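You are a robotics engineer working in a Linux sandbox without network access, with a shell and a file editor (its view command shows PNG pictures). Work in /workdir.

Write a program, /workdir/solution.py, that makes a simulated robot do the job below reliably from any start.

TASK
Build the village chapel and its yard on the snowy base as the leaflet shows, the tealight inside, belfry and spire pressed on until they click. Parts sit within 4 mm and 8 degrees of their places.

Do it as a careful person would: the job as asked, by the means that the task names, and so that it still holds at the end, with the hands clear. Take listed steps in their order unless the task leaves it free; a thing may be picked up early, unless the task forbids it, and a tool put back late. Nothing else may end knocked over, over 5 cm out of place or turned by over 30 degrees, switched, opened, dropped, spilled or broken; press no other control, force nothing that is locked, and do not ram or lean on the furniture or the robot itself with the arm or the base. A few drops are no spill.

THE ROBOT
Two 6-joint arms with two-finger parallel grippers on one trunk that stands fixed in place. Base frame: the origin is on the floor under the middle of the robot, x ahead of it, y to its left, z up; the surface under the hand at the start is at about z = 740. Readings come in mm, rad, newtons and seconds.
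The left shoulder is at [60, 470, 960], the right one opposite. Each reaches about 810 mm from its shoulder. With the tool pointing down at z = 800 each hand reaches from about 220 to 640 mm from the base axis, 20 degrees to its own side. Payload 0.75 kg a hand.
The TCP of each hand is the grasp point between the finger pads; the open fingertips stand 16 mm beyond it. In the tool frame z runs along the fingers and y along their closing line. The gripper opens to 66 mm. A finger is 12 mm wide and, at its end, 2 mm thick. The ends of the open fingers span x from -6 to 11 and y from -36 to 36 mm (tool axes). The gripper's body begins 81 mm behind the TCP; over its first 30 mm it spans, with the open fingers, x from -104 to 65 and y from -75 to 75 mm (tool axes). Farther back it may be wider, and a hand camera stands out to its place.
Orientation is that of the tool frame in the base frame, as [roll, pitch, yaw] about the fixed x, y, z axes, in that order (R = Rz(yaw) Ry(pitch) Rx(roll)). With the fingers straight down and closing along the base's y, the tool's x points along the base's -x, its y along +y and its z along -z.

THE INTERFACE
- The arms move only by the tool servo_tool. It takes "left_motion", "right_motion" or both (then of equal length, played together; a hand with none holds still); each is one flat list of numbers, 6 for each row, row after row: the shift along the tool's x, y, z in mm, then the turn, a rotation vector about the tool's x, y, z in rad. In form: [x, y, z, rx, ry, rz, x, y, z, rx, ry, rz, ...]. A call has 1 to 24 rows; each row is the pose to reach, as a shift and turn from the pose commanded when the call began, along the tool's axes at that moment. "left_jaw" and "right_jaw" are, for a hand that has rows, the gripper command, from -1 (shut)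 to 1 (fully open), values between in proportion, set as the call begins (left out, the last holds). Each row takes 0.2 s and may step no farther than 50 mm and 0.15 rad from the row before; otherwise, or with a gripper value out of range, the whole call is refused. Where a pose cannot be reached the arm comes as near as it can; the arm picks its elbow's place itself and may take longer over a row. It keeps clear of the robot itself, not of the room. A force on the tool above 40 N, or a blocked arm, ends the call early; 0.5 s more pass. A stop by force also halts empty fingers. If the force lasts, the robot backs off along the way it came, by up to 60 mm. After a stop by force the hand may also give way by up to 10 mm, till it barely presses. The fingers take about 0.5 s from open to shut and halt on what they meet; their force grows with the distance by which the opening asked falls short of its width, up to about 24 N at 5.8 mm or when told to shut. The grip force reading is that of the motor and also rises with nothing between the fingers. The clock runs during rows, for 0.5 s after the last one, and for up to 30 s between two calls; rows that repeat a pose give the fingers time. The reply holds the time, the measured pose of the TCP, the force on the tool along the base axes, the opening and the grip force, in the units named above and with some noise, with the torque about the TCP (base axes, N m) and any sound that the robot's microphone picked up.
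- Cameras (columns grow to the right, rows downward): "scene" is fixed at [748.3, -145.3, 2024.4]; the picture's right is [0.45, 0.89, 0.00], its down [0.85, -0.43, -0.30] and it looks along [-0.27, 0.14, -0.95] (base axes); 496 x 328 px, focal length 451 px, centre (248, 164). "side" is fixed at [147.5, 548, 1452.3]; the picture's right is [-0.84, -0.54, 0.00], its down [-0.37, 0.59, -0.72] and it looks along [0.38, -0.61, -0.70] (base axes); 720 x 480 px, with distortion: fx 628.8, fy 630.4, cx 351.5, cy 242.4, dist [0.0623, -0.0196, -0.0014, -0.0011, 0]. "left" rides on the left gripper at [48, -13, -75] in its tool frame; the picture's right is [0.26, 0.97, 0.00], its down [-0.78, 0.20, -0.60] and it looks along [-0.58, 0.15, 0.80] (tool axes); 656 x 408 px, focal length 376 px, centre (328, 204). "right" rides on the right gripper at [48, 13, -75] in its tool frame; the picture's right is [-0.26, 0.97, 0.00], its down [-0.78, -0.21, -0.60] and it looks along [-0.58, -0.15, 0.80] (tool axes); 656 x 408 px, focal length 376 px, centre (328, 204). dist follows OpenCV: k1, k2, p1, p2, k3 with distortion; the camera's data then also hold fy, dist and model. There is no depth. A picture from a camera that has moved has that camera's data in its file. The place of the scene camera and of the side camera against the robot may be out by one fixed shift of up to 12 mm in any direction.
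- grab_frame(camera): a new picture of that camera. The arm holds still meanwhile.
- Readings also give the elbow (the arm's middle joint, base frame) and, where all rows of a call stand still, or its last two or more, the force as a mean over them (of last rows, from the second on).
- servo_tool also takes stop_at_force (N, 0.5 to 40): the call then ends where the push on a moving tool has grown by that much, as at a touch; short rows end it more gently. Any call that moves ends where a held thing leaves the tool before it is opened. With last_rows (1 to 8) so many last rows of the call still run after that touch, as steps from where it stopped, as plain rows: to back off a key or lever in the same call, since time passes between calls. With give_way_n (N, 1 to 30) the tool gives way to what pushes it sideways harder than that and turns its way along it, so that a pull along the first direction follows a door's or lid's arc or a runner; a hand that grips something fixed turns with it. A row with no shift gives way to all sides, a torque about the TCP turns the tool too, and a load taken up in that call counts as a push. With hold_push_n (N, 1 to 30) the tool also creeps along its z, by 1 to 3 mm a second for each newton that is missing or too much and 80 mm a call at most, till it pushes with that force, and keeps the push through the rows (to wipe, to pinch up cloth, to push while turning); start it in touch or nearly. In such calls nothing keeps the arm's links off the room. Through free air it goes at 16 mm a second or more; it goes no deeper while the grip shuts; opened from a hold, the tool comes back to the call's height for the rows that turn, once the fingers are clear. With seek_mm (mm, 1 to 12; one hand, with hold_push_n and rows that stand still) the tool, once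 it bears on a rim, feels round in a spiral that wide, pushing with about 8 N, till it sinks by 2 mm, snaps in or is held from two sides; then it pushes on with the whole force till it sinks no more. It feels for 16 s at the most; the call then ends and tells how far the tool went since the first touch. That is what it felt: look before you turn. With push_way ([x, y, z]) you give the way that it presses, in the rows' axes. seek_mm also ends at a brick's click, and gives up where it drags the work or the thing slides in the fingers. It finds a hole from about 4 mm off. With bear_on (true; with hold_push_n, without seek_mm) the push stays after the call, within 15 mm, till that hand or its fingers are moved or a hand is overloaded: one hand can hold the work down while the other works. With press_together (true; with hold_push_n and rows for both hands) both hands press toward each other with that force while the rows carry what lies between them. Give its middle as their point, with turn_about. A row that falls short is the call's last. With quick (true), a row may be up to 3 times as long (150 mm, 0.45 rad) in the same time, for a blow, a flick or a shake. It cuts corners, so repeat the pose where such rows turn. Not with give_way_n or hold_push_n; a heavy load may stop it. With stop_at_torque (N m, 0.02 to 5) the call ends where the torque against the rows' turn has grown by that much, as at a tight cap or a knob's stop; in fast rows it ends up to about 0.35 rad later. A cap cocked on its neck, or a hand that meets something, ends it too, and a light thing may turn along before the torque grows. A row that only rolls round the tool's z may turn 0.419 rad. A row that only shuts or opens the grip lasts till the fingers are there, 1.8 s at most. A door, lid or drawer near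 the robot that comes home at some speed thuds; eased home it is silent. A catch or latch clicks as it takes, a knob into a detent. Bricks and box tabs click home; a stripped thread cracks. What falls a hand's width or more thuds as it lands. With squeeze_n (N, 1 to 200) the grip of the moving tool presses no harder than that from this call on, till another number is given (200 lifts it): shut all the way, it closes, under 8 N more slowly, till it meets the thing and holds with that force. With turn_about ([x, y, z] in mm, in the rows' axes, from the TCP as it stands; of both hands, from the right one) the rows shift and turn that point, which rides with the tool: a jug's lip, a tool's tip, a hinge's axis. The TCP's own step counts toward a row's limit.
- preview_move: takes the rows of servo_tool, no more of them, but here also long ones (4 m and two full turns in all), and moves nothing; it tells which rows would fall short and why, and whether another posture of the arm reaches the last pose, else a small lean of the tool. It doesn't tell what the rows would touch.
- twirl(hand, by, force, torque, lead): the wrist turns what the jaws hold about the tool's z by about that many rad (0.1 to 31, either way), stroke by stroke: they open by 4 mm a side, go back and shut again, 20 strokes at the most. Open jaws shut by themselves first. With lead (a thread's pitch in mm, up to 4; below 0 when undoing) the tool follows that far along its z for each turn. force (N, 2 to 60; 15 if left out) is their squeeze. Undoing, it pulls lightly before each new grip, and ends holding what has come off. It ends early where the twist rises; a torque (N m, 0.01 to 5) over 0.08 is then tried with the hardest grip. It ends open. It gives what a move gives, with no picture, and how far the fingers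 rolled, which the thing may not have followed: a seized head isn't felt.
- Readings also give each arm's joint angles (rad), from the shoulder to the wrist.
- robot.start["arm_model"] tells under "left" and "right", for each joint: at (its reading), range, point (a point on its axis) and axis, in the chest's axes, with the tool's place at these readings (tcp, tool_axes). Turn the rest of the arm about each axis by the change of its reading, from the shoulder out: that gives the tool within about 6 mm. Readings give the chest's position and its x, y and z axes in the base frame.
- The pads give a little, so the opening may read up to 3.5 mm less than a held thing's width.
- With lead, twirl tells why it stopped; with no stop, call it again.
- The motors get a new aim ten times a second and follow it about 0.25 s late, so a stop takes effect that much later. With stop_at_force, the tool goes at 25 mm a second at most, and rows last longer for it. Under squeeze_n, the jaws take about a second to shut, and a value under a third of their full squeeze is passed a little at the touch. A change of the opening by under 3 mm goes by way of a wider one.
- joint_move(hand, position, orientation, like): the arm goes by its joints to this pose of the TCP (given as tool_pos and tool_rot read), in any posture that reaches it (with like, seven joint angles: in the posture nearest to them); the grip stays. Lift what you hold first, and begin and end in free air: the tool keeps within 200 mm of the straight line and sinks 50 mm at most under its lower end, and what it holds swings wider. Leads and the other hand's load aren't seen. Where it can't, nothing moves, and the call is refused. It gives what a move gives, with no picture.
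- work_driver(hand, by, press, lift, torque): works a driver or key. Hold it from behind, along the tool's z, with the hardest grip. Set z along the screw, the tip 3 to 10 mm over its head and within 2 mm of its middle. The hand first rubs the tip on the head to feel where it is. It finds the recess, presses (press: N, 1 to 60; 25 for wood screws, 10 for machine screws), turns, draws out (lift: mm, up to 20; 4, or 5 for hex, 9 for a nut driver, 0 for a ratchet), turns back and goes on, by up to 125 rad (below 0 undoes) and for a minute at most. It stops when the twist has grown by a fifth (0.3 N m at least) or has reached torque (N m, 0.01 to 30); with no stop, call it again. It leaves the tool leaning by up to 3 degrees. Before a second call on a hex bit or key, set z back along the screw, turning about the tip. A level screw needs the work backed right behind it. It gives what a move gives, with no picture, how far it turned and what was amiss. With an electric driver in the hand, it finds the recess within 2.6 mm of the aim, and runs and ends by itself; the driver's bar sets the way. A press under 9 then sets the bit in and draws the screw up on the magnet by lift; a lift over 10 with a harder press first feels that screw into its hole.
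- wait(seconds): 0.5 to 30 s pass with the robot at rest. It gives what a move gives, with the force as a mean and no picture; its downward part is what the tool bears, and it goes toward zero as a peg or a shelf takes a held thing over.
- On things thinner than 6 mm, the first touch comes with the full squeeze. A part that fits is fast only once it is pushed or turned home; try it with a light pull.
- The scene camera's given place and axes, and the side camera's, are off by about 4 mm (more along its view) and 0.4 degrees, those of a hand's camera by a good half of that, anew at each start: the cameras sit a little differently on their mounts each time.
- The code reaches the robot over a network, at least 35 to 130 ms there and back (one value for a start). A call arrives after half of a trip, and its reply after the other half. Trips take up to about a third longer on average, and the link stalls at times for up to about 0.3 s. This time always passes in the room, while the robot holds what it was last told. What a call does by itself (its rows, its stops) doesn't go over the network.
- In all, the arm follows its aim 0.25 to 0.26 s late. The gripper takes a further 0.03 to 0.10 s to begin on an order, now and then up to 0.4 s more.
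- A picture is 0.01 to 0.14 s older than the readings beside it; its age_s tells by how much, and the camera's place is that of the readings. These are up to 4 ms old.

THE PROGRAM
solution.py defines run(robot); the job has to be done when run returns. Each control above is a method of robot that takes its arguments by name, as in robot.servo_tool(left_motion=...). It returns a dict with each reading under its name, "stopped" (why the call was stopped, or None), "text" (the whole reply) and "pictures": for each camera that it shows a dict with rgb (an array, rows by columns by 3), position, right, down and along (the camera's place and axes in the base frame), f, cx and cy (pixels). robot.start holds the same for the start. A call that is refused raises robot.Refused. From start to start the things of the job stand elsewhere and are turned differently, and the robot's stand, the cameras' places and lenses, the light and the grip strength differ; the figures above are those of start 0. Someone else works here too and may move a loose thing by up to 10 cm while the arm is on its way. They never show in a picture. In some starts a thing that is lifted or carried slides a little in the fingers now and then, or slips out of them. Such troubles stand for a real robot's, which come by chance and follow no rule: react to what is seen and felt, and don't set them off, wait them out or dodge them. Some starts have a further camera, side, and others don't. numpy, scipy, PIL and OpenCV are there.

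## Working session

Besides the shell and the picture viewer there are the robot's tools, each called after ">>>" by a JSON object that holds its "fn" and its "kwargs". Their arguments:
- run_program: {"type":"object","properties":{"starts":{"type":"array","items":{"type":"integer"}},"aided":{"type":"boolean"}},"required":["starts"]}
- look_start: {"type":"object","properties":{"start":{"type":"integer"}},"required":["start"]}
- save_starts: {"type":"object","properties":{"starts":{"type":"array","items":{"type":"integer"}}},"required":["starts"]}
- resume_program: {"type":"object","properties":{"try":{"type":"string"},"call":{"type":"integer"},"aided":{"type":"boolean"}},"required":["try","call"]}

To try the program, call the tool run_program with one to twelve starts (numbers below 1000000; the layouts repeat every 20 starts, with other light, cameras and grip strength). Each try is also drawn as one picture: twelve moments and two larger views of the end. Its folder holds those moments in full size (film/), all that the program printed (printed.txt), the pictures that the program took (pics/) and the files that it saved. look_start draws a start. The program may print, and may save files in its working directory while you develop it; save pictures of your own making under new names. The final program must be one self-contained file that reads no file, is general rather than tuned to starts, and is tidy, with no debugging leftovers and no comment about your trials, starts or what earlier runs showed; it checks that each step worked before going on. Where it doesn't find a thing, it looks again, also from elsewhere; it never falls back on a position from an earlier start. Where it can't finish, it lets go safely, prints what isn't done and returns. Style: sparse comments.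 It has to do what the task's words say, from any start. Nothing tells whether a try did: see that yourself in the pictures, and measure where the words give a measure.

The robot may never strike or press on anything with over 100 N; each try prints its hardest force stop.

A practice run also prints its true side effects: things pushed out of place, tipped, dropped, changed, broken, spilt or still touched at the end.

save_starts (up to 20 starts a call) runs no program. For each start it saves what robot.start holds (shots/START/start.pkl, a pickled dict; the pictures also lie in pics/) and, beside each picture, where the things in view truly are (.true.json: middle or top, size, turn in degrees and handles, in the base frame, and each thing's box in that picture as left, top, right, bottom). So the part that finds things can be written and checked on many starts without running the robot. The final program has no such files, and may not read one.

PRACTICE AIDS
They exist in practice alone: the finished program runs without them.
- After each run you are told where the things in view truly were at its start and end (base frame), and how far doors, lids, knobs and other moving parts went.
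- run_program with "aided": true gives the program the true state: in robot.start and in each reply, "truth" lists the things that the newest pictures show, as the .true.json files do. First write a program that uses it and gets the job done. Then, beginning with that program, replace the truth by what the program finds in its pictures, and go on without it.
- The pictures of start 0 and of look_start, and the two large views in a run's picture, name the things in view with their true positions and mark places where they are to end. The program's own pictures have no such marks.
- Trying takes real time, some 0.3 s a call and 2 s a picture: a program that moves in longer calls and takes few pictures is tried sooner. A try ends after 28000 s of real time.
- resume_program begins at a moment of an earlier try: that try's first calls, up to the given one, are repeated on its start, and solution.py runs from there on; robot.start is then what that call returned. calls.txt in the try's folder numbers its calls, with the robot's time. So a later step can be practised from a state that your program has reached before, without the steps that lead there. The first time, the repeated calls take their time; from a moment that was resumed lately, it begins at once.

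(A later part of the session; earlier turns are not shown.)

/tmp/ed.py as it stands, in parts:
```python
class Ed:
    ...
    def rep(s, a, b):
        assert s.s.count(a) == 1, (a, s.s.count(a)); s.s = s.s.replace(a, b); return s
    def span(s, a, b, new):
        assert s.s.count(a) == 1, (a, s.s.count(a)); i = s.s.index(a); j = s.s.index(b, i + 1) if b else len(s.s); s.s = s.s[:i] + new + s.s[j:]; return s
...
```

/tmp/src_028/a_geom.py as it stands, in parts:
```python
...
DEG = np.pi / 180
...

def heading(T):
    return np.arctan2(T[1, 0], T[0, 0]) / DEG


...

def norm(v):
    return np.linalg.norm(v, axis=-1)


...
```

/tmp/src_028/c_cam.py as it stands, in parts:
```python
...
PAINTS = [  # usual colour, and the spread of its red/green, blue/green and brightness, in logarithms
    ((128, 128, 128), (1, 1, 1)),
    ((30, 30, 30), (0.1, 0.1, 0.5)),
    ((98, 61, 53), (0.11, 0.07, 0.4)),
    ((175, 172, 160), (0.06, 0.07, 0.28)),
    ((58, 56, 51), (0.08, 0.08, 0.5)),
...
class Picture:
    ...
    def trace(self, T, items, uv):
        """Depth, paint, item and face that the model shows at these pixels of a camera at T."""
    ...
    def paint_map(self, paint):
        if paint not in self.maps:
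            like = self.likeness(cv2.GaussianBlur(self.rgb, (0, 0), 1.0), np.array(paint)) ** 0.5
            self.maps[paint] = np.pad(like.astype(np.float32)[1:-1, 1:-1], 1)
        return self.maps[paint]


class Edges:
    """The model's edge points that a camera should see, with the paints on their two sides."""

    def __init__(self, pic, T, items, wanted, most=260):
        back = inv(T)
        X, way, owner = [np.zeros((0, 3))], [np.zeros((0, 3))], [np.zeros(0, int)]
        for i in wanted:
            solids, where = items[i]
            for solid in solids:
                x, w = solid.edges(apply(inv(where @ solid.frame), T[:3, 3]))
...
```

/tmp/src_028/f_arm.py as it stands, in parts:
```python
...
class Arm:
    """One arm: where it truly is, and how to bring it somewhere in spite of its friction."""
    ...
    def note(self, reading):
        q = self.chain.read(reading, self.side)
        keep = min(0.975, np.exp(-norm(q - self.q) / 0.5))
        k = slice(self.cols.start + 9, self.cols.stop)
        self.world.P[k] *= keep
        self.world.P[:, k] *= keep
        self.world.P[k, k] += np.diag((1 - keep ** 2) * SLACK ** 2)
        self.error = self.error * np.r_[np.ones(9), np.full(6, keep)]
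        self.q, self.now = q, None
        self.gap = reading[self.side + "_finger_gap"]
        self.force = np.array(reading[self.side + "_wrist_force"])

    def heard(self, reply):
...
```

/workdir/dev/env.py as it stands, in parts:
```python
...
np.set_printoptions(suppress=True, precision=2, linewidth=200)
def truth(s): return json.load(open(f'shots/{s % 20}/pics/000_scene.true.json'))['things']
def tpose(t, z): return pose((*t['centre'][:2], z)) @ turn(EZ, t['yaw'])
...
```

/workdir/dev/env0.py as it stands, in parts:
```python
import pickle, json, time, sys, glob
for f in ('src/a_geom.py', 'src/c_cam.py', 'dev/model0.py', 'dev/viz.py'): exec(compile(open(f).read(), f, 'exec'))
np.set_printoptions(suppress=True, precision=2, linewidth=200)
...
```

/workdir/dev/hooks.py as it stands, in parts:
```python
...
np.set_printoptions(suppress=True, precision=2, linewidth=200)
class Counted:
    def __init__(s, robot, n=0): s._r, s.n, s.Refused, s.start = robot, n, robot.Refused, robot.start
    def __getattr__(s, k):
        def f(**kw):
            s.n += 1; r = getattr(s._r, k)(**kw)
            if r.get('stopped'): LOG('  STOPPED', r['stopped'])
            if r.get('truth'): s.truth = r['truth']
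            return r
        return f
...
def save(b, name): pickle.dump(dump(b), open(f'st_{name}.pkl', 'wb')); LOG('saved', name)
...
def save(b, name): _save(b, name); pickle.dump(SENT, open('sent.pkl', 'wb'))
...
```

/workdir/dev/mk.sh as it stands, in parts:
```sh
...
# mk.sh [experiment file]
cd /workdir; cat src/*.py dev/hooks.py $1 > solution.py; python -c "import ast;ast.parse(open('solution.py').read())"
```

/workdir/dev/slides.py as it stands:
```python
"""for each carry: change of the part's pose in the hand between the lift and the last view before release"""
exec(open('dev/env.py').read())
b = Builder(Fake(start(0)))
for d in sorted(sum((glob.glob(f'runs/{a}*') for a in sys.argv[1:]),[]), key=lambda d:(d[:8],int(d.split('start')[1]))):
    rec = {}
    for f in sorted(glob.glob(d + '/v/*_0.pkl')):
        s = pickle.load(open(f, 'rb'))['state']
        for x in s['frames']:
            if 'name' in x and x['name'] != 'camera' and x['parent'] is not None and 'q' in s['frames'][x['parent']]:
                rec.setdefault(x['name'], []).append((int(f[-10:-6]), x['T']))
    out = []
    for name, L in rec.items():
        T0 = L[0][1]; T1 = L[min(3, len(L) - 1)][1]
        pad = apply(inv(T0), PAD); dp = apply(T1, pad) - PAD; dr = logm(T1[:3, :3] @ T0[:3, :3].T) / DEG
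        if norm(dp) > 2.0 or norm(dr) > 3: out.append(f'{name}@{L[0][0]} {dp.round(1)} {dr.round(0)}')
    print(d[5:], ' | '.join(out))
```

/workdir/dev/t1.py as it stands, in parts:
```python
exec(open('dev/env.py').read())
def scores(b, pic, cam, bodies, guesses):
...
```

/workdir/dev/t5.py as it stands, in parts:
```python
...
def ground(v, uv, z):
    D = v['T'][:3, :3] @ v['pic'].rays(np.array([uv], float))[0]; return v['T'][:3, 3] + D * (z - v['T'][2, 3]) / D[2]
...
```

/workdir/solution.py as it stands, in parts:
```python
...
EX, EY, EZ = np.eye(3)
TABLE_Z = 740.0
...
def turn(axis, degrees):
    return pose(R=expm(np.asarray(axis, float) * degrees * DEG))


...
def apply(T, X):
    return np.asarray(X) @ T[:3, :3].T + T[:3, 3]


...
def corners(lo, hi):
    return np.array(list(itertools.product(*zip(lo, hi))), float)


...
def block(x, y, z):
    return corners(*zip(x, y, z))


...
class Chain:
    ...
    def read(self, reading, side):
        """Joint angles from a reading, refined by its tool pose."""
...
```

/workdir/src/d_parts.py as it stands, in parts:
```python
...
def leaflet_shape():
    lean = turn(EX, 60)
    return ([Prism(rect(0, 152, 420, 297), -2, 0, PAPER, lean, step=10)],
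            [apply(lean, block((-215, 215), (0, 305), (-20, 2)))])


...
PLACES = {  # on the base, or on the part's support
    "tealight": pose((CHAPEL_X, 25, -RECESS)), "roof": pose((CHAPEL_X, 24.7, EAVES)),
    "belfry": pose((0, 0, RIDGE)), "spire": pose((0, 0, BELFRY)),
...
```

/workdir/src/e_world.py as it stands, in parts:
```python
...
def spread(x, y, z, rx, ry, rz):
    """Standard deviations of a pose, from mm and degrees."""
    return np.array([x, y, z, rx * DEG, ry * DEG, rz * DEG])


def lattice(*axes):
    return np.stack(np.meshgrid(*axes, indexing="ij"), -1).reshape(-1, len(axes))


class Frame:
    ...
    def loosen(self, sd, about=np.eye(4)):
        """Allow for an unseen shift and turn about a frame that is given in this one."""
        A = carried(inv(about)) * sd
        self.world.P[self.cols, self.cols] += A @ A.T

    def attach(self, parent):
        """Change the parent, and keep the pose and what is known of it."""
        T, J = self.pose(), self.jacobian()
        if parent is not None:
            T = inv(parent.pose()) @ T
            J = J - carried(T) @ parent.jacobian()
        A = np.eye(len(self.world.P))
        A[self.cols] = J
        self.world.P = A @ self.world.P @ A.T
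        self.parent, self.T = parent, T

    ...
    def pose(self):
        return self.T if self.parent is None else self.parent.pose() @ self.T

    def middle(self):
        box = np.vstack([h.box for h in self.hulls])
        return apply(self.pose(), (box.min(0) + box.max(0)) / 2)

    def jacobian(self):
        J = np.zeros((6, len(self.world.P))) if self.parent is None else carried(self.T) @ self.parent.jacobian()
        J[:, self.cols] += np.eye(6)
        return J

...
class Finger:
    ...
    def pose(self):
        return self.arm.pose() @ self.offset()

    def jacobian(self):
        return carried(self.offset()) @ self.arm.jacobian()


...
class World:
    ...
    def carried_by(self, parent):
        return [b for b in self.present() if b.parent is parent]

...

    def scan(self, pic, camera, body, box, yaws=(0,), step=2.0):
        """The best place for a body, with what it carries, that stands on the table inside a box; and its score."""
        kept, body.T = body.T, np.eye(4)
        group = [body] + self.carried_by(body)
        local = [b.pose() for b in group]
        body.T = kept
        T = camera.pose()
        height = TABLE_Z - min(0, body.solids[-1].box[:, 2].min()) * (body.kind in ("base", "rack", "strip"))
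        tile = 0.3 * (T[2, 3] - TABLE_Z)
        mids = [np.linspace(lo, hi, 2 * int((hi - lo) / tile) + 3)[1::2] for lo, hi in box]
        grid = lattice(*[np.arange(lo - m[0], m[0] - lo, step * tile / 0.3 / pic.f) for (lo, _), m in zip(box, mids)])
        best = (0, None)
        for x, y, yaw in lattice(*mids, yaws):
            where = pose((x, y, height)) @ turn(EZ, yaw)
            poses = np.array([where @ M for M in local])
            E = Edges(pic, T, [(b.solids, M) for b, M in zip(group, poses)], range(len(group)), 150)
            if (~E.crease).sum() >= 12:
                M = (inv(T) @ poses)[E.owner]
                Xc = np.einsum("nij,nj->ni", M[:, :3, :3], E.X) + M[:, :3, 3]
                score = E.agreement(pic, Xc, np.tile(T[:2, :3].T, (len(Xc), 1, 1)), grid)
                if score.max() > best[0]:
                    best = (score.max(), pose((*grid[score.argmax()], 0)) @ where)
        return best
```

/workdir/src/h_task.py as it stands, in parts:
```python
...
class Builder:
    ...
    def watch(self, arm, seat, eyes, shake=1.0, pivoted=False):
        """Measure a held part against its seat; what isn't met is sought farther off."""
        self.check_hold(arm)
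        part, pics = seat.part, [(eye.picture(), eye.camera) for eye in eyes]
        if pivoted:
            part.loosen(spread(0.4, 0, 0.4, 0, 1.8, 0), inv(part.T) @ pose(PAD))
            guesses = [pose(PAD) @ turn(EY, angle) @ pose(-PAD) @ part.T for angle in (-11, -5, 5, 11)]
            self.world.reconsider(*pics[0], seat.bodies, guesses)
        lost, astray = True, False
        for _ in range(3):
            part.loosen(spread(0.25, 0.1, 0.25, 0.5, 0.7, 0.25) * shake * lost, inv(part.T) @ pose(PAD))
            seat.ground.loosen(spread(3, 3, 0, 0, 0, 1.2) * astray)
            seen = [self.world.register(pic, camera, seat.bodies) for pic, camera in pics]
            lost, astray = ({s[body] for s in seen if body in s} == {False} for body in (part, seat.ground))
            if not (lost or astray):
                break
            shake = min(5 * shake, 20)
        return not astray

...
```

```bash
cd /workdir; python dev/sum.py 029; python dev/slides.py 029; grep -h "ROOF" runs/029*/log.txt | awk '{printf "%s ", $4}'
```

```text
029_start29 865s teal:1 door:1 wind:2 wall1:4 wall2:3+- roof:0 <ROOF 2.58> belf:1 <ROOF 2.2> spir:1+. tree1:2 tree2:2 tall:1 lant:3 snow:1 fenc1:1 fenc1:1 fenc2:1 fenc3:1 <688 pivot [0.76 0.4  0.59 0.76 0.38] > fenc4:1
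029_start56 831s teal:1 door:1 wind:1 wall1:3 wall2:2+. roof:0 <ROOF 3.59> belf:3 <ROOF 2.28> <ROOF 2.27> <ROOF 1.77> spir:1+. tree1:2 tree2:2 tall:1+- lant:1 snow:1 fenc1:1 fenc2:2 fenc3:1 fenc4:1
029_start61 912s teal:1 door:1+- wind:8 wall1:3+- wall2:7+. roof:0 <ROOF 3.7> <ROOF 3.21> <ROOF 1.75> <ROOF 2.16> belf:1+- <ROOF 3.76> spir:2+. tree1:2 tree2:2 tall:6 lant:1 snow:1 <635 pivot [0.68 0.46 0.62 0.72 0.36] > fenc1:1 fenc2:1 fenc3:2 fenc4:2 <773 NOTE confirm fence 2 False [-0.29  0.37  0.    0.07 -0.11 -0.16]>
029_start62 841s teal:1 door:1 wind:2 wall1:3+- wall2:3 roof:0 <ROOF 1.82> belf:1 <ROOF 2.86> spir:1+. tree1:1 tree2:1 tall:1 lant:1 snow:1 fenc1:1 fenc2:2 fenc3:1 fenc4:1
029_start63 865s teal:1 door:1 wind:1 wall1:3+- wall2:5 roof:0 belf:1 <ROOF 2.26> spir:2+- tree1:2 tree2:1 tall:1 lant:2 snow:1 fenc1:1 fenc2:3+- fenc3:1 fenc4:1
029_start64 924s teal:1 door:1 wind:1 wall1:4+- wall2:3+. roof:0 <ROOF 3.46> belf:1 <280 spot spire 0.37497336 > spir:1+. <344 pivot [0.7  0.51 0.62 0.71 0.48] > tree1:1 <378 pivot [0.71 0.55 0.67 0.73 0.64] > tree2:1 tall:3 lant:1 snow:1 fenc1:1 fenc1:1 fenc2:1 fenc2:1 fenc3:1 fenc4:1+-
029_start67 897s teal:2 door:1 <150 pivot [0.91 0.1  0.87 0.92 0.05] > wind:2 wall1:3 wall2:6.. roof:0 <ROOF 1.94> belf:3 spir:1 tree1:1 tree2:1 tall:2 lant:1 snow:1 fenc1:1 fenc2:1 fenc3:1 fenc4:1
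029_start68 839s teal:1 <90 pivot [0.88 0.05 0.82 0.91 0.08] > door:1 wind:3+- wall1:8+- wall2:3+. roof:0 <ROOF 3.1> belf:1 <ROOF 3.46> spir:2+. tree1:1 tree2:1 tall:1 lant:3 snow:1 fenc1:1 fenc2:1 fenc3:1 fenc4:2
029_start29 window gable@122 [-0.1 -0.  -2.1] [-0. -0.  0.]
029_start56 lantern@455 [ 0.1 -0.3 -0.9] [ 3. -2. -0.]
029_start61 tree 2@459 [-0.1  0.1 -2. ] [-1. -0.  0.] | tall tree@498 [ 0.3 -0.1  0.3] [-3.  1.  0.] | lantern@557 [ 0.2  0.  -3.7] [-1. -2.  0.] | fence 1@626 [ 0.8 -0.2 -2.7] [ 1. -1.  0.] | fence 2@661 [-0.3 -0.2 -3. ] [ 1. -1.  0.]
029_start62 
029_start63 
029_start64 
029_start67 
029_start68 lantern@454 [-0.   0.1 -2.7] [-0. -1.  0.]
2.58 1.42 2.2 0.67 3.59 1.37 2.28 2.27 1.77 0.62 3.7 3.21 1.75 2.16 3.76 -0.91 1.82 1.19 2.86 1.04 0.4 2.26 1.02 3.46 -0.11 0.98 1.94 1.07 1.45 3.1 0.96 3.46 1.46 
```

View /workdir/runs/029_start63/film.png

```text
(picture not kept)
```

```bash
cd /workdir && for s in 56 61 64; do sed -n '/PLAN roof/,/PLACED spire/p' runs/029_start$s/log.txt | grep -E "PLAN|seat|ROOF|PLACED" | uniq -f2 | cut -c1-130 | awk '!(/PLAN/ && p==$4) {print} {p=$4}'; echo; done; grep -h -A1 "NOTE pivot" runs/029*/log.txt | grep view | cut -c1-150
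```

```text
[218 298s] PLAN roof right 1.1 base [-20.   24.7  44.8] [ -0. -14.  72.] 15.4 35
[240 323s] seat [-1.11  3.07  0.54  0.58  0.17  0.19] [3.6 6.5 7.5] 
[243 326s] seated [-0.65  2.52  0.54  0.22 -0.08  0.03]
[247 330s] PLACED roof [True, True] [-0.54  2.1   0.05 -0.08 -0.11 -0.12]
[248 332s] PLAN belfry right 0.93 roof [ 0.   0.  76.5] [-0.  0. 17.] 28 25
[278 368s] seat [-0.73  0.86  0.67  0.13  0.43 -0.12] [1.9 3.4 8. ] snap
[280 370s] ROOF 3.59
[283 372s] ROOF 1.37
[287 376s] PLACED belfry [True, True] [-0.    0.06  0.28 -0.02 -0.04  0.  ]
[288 379s] PLAN spire right 1.64 belfry [ 0.   0.  32.1] [ 0. -0. 10.] 31.4 30
[313 411s] seat [-0.94  1.76  0.16  0.36  0.49 -0.26] [3.9 5.2 9.3] snap
[315 413s] ROOF 2.28
[318 415s] ROOF 2.27
[321 418s] ROOF 1.77
[324 420s] ROOF 0.62
[328 423s] PLACED spire [True, None] [ 0.02  0.02  0.15  0.   -0.   -0.  ]

[293 359s] PLAN roof right 1.07 base [-20.   24.7  44.8] [ -0. -14.  72.] 15.4 35
[316 385s] seat [-0.72  2.57  0.29  0.42  0.18  0.29] [2.  4.4 7.5] 
[319 388s] seated [-0.29  2.43  0.26  0.1   0.1   0.18]
[323 392s] PLACED roof [True, True] [ 0.09  2.11 -0.05 -0.16 -0.01  0.11]
[324 394s] PLAN belfry right 0.93 roof [ 0.   0.  76.5] [ 0.  0. 17.] 28 30
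[350 425s] seat [-0.75  0.71  0.84  0.15  0.39  0.2 ] [ 0.4 -0.2  3. ] snap
[352 427s] ROOF 3.7
[355 429s] ROOF 3.21
[358 431s] ROOF 1.75
[361 433s] ROOF 2.16
[365 437s] PLACED belfry [True, False] [ 0.16  0.34  0.79 -0.06 -0.03 -0.  ]
[367 440s] PLAN spire right 1.74 belfry [ 0.   0.  32.1] [ 0.  0. 10.] 31.4 35
[395 469s] ROOF 3.76
[398 471s] ROOF -0.91
[402 474s] PLACED spire [True, None] [-0.09  0.21  0.08 -0.    0.01 -0.  ]

[213 296s] PLAN roof right 1.1 base [-20.   24.7  44.8] [ -0. -14.  72.] 15.4 35
[235 321s] seat [ 0.32  2.25  0.68  0.6  -0.1  -0.05] [1.7 2.  4.9] 
[238 324s] seated [0.11 2.01 1.6  0.25 0.06 0.25]
[242 329s] PLACED roof [True, True] [ 0.14  1.57  0.18 -0.17 -0.18  0.01]
[243 331s] PLAN belfry right 0.97 roof [ 0.   0.  76.5] [ 0.  0. 17.] 28 30
[266 362s] seat [ 0.19  1.6   0.39  0.59  0.26 -0.23] [ 4.3  4.9 10.1] snap
[268 364s] ROOF 3.46
[271 368s] ROOF -0.11
[275 371s] PLACED belfry [True, True] [ 0.19 -0.07  0.4   0.11  0.07  0.  ]
[276 374s] PLAN spire right 1.74 belfry [ 0.   0.  32.1] [-0. -0. 10.] 31.4 35
[305 410s] seat [ 0.22  0.82 -0.02  0.42  0.12 -0.24] [ 2.3 -0.2  7.4] snap
[307 412s] ROOF 0.98
[311 415s] PLACED spire [True, None] [ 0.05 -0.06  0.07 -0.    0.08 -0.  ]

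[688 821s]   view 687_5 right fence 4:34/43 base:201/214 |u| 0.6 moved [ 0.96 -0.15 -0.1  -0.18 -1.23  0.08]
[635 740s]   view 635_5 left fence 1:30/46 base:203/209 |u| 1.3 moved [-1.3  -0.08 -0.03 -0.03  1.46  0.01]
[344 454s]   view 343_5 right tree 1:32/44 base:172/172 |u| 1.4 moved [-0.03 -0.6  -0.17 -0.84 -0.   -0.01]
[378 493s]   view 377_5 left tree 2:35/39 base:212/215 |u| 0.6 moved [-0.43  0.45 -0.    0.31  0.31 -0.01]
[150 200s]   view 149_5 right window gable:87/90 base:164/164 |u| 1.9 moved [ 7.15  0.13  1.07 -0.   -4.79  0.19]
[90 128s]   view 89_5 right door gable:139/156 base:205/220 |u| 1.9 moved [ 7.95  0.09  0.18  0.03 -4.96  0.22]
```

```bash
cd /workdir && ls -d runs/*start14 runs/*start18 runs/*start20 runs/*start22 runs/*start37; sed -i 's/pose((CHAPEL_X, 24.7, EAVES))/pose((CHAPEL_X, 24, EAVES))/' src/d_parts.py; rm -rf runs/00* runs/01[0-9]_* 2>/dev/null; cat > dev/final.py <<'EOF'
"""builds the clean solution.py"""
import ast, glob, re
src = ''.join(open(f).read() for f in sorted(glob.glob('src/*.py')))
lines = src.split('\n')
cut = [n for n in ast.walk(ast.parse(src)) if isinstance(n, ast.Expr) and isinstance(n.value, ast.Call) and getattr(n.value.func, 'id', '') == 'LOG']
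gone = {i for n in cut for i in range(n.lineno - 1, n.end_lineno)}
out = '\n'.join(l for i, l in enumerate(lines) if i not in gone)
ast.parse(out); assert 'LOG' not in out
open('solution.py', 'w').write(out); print(len(out.split('\n')), 'lines')
EOF
python - <<'EOF'
exec(open('/workdir/dev/ed.py').read())
import os; os.chdir('/workdir')
Ed('src/a_geom.py').span('def heading(T):','def norm(v):','').save()
Ed('src/f_arm.py').rep('''        self.force = np.array(reading[self.side + "_wrist_force"])
''','').save()
extra='''def heading(T): return np.arctan2(T[1, 0], T[0, 0]) / DEG
def slant(T): return np.arccos(np.clip(T[2, 2], -1, 1)) / DEG
_note = Arm.note
def note(s, r): _note(s, r); s.force = np.array(r[s.side + "_wrist_force"])
Arm.note = note
'''
Ed('dev/hooks.py').rep('class Counted:',extra+'class Counted:').save()
Ed('dev/env.py').rep('def truth(s):',extra+'def truth(s):').save()
EOF
python dev/final.py; python -m pyflakes solution.py 2>&1 | head
```

```text
runs/023_start14
runs/023_start18
runs/024_start18
runs/025_start14
runs/027_start20
runs/027_start22
runs/027_start37
1886 lines
python3.13: No module named pyflakes
```

>>> {"fn": "run_program", "kwargs": {"starts": [14,18,20,37]}}

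```text
start 14: the program ran to its end; ended at 1156 s after 763 calls; force stops 0; side effects: none; picture: runs/030_start14/film.png
truly, at the start (base frame, mm): snowy base middle [545.0, -8.0, 750.0], turned -94.0 degrees; battery tealight middle [351.0, -257.0, 761.0], turned -89.0 degrees; door gable middle [592.0, 216.0, 804.0], turned -91.0 degrees; window gable middle [631.0, 215.0, 804.0], turned -91.0 degrees; chapel wall middle [514.0, 218.0, 778.0], turned -91.0 degrees; chapel wall middle [553.0, 217.0, 778.0], turned -91.0 degrees; snowy roof middle [567.0, -235.0, 784.0], turned -84.0 degrees; picket fence middle [358.0, 221.0, 766.0], turned -91.0 degrees; picket fence middle [397.0, 220.0, 766.0], turned -91.0 degrees; picket fence middle [436.0, 219.0, 766.0], turned -91.0 degrees; picket fence middle [475.0, 219.0, 766.0], turned -91.0 degrees; snowman middle [351.0, 50.0, 776.0], turned -91.0 degrees; brush tree middle [350.0, -10.0, 781.0], turned -91.0 degrees; brush tree middle [350.0, -70.0, 781.0], turned -91.0 degrees; street lantern middle [349.0, -130.0, 790.0], turned -91.0 degrees; tall brush tree middle [349.0, -190.0, 796.0], turned -91.0 degrees
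truly, at the end (base frame, mm): snowy base middle [503.0, -2.0, 750.0], turned -94.0 degrees; battery tealight middle [529.0, 17.0, 770.0], turned -123.0 degrees; door gable middle [492.0, 19.0, 807.0], turned -93.0 degrees; window gable middle [566.0, 15.0, 807.0], turned -93.0 degrees; chapel wall middle [527.0, -20.0, 792.0], turned -4.0 degrees; chapel wall middle [532.0, 54.0, 792.0], turned -3.0 degrees; snowy roof middle [531.0, 17.0, 849.0], turned -93.0 degrees; picket fence middle [454.0, -112.0, 769.0], turned 177.0 degrees; picket fence middle [418.0, -37.0, 769.0], turned -93.0 degrees; picket fence middle [426.0, 75.0, 769.0], turned -94.0 degrees; picket fence middle [468.0, 114.0, 769.0], turned -3.0 degrees; snowman middle [460.0, -49.0, 779.0], turned -93.0 degrees; brush tree middle [574.0, 100.0, 784.0], turned -79.0 degrees; brush tree middle [513.0, -98.0, 784.0], turned 42.0 degrees; street lantern middle [461.0, 73.0, 793.0], turned -20.0 degrees; tall brush tree middle [566.0, -86.0, 799.0], turned -138.0 degrees
The chapel and its yard are built.

start 18: the program ran to its end; ended at 1100 s after 738 calls; force stops 0; side effects: none; picture: runs/030_start18/film.png
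truly, at the start (base frame, mm): snowy base middle [534.0, -34.0, 750.0], turned -94.0 degrees; battery tealight middle [341.0, -288.0, 761.0], turned -84.0 degrees; door gable middle [588.0, 203.0, 804.0], turned -92.0 degrees; window gable middle [627.0, 202.0, 804.0], turned -92.0 degrees; chapel wall middle [510.0, 205.0, 778.0], turned -92.0 degrees; chapel wall middle [549.0, 204.0, 778.0], turned -92.0 degrees; snowy roof middle [573.0, -248.0, 784.0], turned -90.0 degrees; picket fence middle [354.0, 209.0, 766.0], turned -92.0 degrees; picket fence middle [393.0, 208.0, 766.0], turned -92.0 degrees; picket fence middle [432.0, 207.0, 766.0], turned -92.0 degrees; picket fence middle [471.0, 206.0, 766.0], turned -92.0 degrees; snowman middle [363.0, 98.0, 776.0], turned -94.0 degrees; brush tree middle [359.0, 38.0, 781.0], turned -94.0 degrees; brush tree middle [354.0, -22.0, 781.0], turned -94.0 degrees; street lantern middle [349.0, -82.0, 790.0], turned -94.0 degrees; tall brush tree middle [345.0, -142.0, 796.0], turned -94.0 degrees
truly, at the end (base frame, mm): snowy base middle [494.0, -28.0, 750.0], turned -94.0 degrees; battery tealight middle [520.0, -11.0, 770.0], turned 91.0 degrees; door gable middle [484.0, -7.0, 807.0], turned -94.0 degrees; window gable middle [558.0, -13.0, 807.0], turned -94.0 degrees; chapel wall middle [518.0, -47.0, 792.0], turned -4.0 degrees; chapel wall middle [523.0, 27.0, 792.0], turned -4.0 degrees; snowy roof middle [523.0, -10.0, 850.0], turned -95.0 degrees; picket fence middle [443.0, -138.0, 769.0], turned 176.0 degrees; picket fence middle [409.0, -62.0, 769.0], turned 85.0 degrees; picket fence middle [418.0, 49.0, 769.0], turned -94.0 degrees; picket fence middle [461.0, 88.0, 769.0], turned -4.0 degrees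; snowman middle [450.0, -75.0, 779.0], turned -94.0 degrees; brush tree middle [567.0, 72.0, 784.0], turned -94.0 degrees; brush tree middle [502.0, -125.0, 784.0], turned 116.0 degrees; street lantern middle [453.0, 47.0, 793.0], turned -19.0 degrees; tall brush tree middle [556.0, -113.0, 799.0], turned -19.0 degrees
The chapel and its yard are built.

start 20: the program ran to its end; ended at 1112 s after 746 calls; force stops 0; side effects: none; picture: runs/030_start20/film.png
truly, at the start (base frame, mm): snowy base middle [546.0, -9.0, 750.0], turned -91.0 degrees; battery tealight middle [302.0, -249.0, 761.0], turned -97.0 degrees; door gable middle [563.0, 200.0, 804.0], turned -90.0 degrees; window gable middle [602.0, 200.0, 804.0], turned -90.0 degrees; chapel wall middle [485.0, 199.0, 778.0], turned -90.0 degrees; chapel wall middle [524.0, 199.0, 778.0], turned -90.0 degrees; snowy roof middle [549.0, -228.0, 784.0], turned -96.0 degrees; picket fence middle [329.0, 198.0, 766.0], turned -90.0 degrees; picket fence middle [368.0, 198.0, 766.0], turned -90.0 degrees; picket fence middle [407.0, 198.0, 766.0], turned -90.0 degrees; picket fence middle [446.0, 199.0, 766.0], turned -90.0 degrees; snowman middle [330.0, 57.0, 776.0], turned -77.0 degrees; brush tree middle [343.0, -1.0, 781.0], turned -77.0 degrees; brush tree middle [357.0, -60.0, 781.0], turned -77.0 degrees; street lantern middle [370.0, -118.0, 790.0], turned -77.0 degrees; tall brush tree middle [384.0, -177.0, 796.0], turned -77.0 degrees
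truly, at the end (base frame, mm): snowy base middle [507.0, -1.0, 750.0], turned -92.0 degrees; battery tealight middle [532.0, 18.0, 770.0], turned 148.0 degrees; door gable middle [496.0, 19.0, 807.0], turned -92.0 degrees; window gable middle [570.0, 16.0, 807.0], turned -92.0 degrees; chapel wall middle [532.0, -19.0, 792.0], turned -2.0 degrees; chapel wall middle [534.0, 55.0, 792.0], turned -2.0 degrees; snowy roof middle [534.0, 17.0, 850.0], turned -92.0 degrees; picket fence middle [461.0, -113.0, 769.0], turned 178.0 degrees; picket fence middle [423.0, -38.0, 769.0], turned 88.0 degrees; picket fence middle [428.0, 73.0, 769.0], turned -92.0 degrees; picket fence middle [469.0, 113.0, 769.0], turned -2.0 degrees; snowman middle [465.0, -50.0, 779.0], turned -92.0 degrees; brush tree middle [576.0, 102.0, 784.0], turned -63.0 degrees; brush tree middle [519.0, -98.0, 784.0], turned 118.0 degrees; street lantern middle [463.0, 72.0, 793.0], turned -32.0 degrees; tall brush tree middle [572.0, -84.0, 799.0], turned 58.0 degrees
The chapel and its yard are built.

start 37: the program ran to its end; ended at 1083 s after 722 calls; force stops 0; side effects: none; picture: runs/030_start37/film.png
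truly, at the start (base frame, mm): snowy base middle [520.0, -24.0, 750.0], turned -85.0 degrees; battery tealight middle [358.0, -238.0, 761.0], turned -110.0 degrees; door gable middle [539.0, 202.0, 804.0], turned -90.0 degrees; window gable middle [578.0, 202.0, 804.0], turned -90.0 degrees; chapel wall middle [461.0, 203.0, 778.0], turned -90.0 degrees; chapel wall middle [500.0, 203.0, 778.0], turned -90.0 degrees; snowy roof middle [570.0, -245.0, 784.0], turned -94.0 degrees; picket fence middle [305.0, 204.0, 766.0], turned -90.0 degrees; picket fence middle [344.0, 204.0, 766.0], turned -90.0 degrees; picket fence middle [383.0, 204.0, 766.0], turned -90.0 degrees; picket fence middle [422.0, 203.0, 766.0], turned -90.0 degrees; snowman middle [300.0, 90.0, 776.0], turned -80.0 degrees; brush tree middle [311.0, 31.0, 781.0], turned -80.0 degrees; brush tree middle [321.0, -28.0, 781.0], turned -80.0 degrees; street lantern middle [332.0, -87.0, 790.0], turned -80.0 degrees; tall brush tree middle [343.0, -146.0, 796.0], turned -80.0 degrees
truly, at the end (base frame, mm): snowy base middle [506.0, -6.0, 750.0], turned -84.0 degrees; battery tealight middle [530.0, 17.0, 770.0], turned 136.0 degrees; door gable middle [493.0, 12.0, 807.0], turned -84.0 degrees; window gable middle [567.0, 20.0, 807.0], turned -84.0 degrees; chapel wall middle [534.0, -21.0, 792.0], turned 5.0 degrees; chapel wall middle [526.0, 52.0, 792.0], turned 6.0 degrees; snowy roof middle [530.0, 16.0, 850.0], turned -84.0 degrees; picket fence middle [476.0, -123.0, 769.0], turned -174.0 degrees; picket fence middle [428.0, -54.0, 769.0], turned 95.0 degrees; picket fence middle [418.0, 57.0, 769.0], turned -85.0 degrees; picket fence middle [454.0, 102.0, 769.0], turned 6.0 degrees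; snowman middle [472.0, -60.0, 779.0], turned -84.0 degrees; brush tree middle [561.0, 105.0, 784.0], turned 110.0 degrees; brush tree middle [532.0, -100.0, 784.0], turned 3.0 degrees; street lantern middle [454.0, 61.0, 793.0], turned -10.0 degrees; tall brush tree middle [582.0, -79.0, 799.0], turned 171.0 degrees
The chapel and its yard are built.
```

```bash
cd /workdir && cp solution.py /workdir/dev/clean_030.py && cp -r src /tmp/src_030 && grep -n "loosen(spread([0-9.]*, [0-9.]*, 0, 0, 0" src/*.py | cut -c1-150; python - <<'EOF'
import re
exec(open('dev/ed.py').read())
e=Ed('src/d_parts.py')
e.rep('[apply(lean, block((-215, 215), (0, 305), (-20, 2)))])','[np.maximum(apply(lean, block((-215, 215), (0, 305), (-20, 2))), [-215, -5, 0])])').save()

e=Ed('src/c_cam.py')
e.rep('''        return self.maps[paint]
''','''        return self.maps[paint]

    def discount(self, T, items):
        """Change the paint maps: what the model explains counts as table, and only the rest as other paints."""
        xs, ys = (np.arange(0, n, 4) + 1.5 for n in self.size)
        paints = self.trace(T, items, lattice(xs, ys))[1].reshape(len(xs), -1).T
        paints[paints == ANY] = TABLE
        masks = {p: cv2.dilate(np.float32(paints == p), np.ones((3, 3))) for p in np.unique(paints)}
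        usual = np.max([cv2.resize(mask, tuple(self.size)) * np.maximum(self.paint_map(p), p in (HIDDEN, PAPER))
                        for p, mask in masks.items()], 0)
        self.maps = {p: usual if p in (ANY, TABLE) else self.paint_map(p) * (1 - usual) for p in range(len(PAINTS))}
''').save()

e=Ed('src/e_world.py')
e.rep('''    def attach(self, parent):''','''    def may_slide(self, mm, degrees):
        self.loosen(spread(mm, mm, 0, 0, 0, degrees), pose(R=self.pose()[:3, :3].T))

    def attach(self, parent):''')
e.span('''    def middle(self):''','''    def jacobian(self):
        J = np.zeros((6, len(self.world.P))) if''','''    def corners(self):
        return np.vstack([h.box for h in self.hulls])

    def middle(self):
        return apply(self.pose(), (self.corners().min(0) + self.corners().max(0)) / 2)

    def resting(self, tipped):
        """The pose in which it lies on the table, with its middle over the origin, when tipped like that."""
        box = apply(tipped, self.corners())
        return pose((*-(box.min(0) + box.max(0))[:2] / 2 * (tipped[2, 2] < 1), TABLE_Z - box[:, 2].min())) @ tipped

''')
e.span('''    def scan(self''','''        tile = 0.3''','''    def scan(self, pic, camera, body, box, yaws, tipped, step):
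        """The best place for a body, with what it carries, that rests on the table inside a box; and its score."""
        group, T = [body] + self.carried_by(body), camera.pose()
        local = [body.resting(tipped) @ (np.eye(4) if b is body else b.T) for b in group]
''')
e.rep('where = pose((x, y, height)) @ turn(EZ, yaw)\n            poses = np.array([where @ M for M in local])','poses = np.array([pose((x, y, 0)) @ turn(EZ, yaw) @ M for M in local])')
e.rep('pose((*grid[score.argmax()], 0)) @ where)','pose((*grid[score.argmax()], 0)) @ poses[0])')
e.save()

e=Ed('src/h_task.py')
e.s=re.sub(r'\.loosen\(spread\(([0-9.]+), \1, 0, 0, 0, ([0-9.]+)\)\)', r'.may_slide(\1, \2)', e.s)
e.rep('seat.ground.loosen(spread(3, 3, 0, 0, 0, 1.2) * astray)','seat.ground.may_slide(3 * astray, 1.2 * astray)')
e.save()
EOF
grep -n "loosen" src/h_task.py | cut -c1-170
```

```text
src/h_task.py:233:            base.loosen(spread(2, 2, 0, 0, 0, 1.5))
src/h_task.py:271:            holder.loosen(spread(2, 2, 0, 0, 0, 0.7))
src/h_task.py:289:        holder.loosen(spread(0.7, 0.7, 0, 0, 0, 0.2))
src/h_task.py:330:            seat.ground.loosen(spread(3, 3, 0, 0, 0, 1.2) * astray)
src/h_task.py:359:                seat.ground.loosen(spread(0.4, 0.4, 0, 0, 0, 0.15))
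src/h_task.py:387:            roof.loosen(spread(0.2, 2.5, 0, 0, 0, 0.2))
src/h_task.py:411:        seat.ground.loosen(spread(0.8, 0.8, 0, 0, 0, 0.3))
src/h_task.py:421:        seat.ground.loosen(spread(0.5, 0.5, 0, 0, 0, 0.2))
src/h_task.py:443:            self.world["roof"].loosen(spread(0.2, 1, 0, 0, 0, 0.2))
src/h_task.py:445:        seat.ground.loosen(spread(0.5, 0.5, 0, 0, 0, 0.2))
src/h_task.py:459:            seat.ground.loosen(spread(1, 1, 0, 0, 0, 0.4))
308:        part.loosen(spread(0.6, 1.2, 0.6, 1.2, 1.2, 1.2), inv(part.T) @ pose(PAD))
324:            part.loosen(spread(0.4, 0, 0.4, 0, 1.8, 0), inv(part.T) @ pose(PAD))
329:            part.loosen(spread(0.25, 0.1, 0.25, 0.5, 0.7, 0.25) * shake * lost, inv(part.T) @ pose(PAD))
387:            roof.loosen(spread(0.2, 2.5, 0, 0, 0, 0.2))
443:            self.world["roof"].loosen(spread(0.2, 1, 0, 0, 0, 0.2))
458:            part.loosen(spread(1.5, 1.5, 2.5, 3, 3, 2))
```

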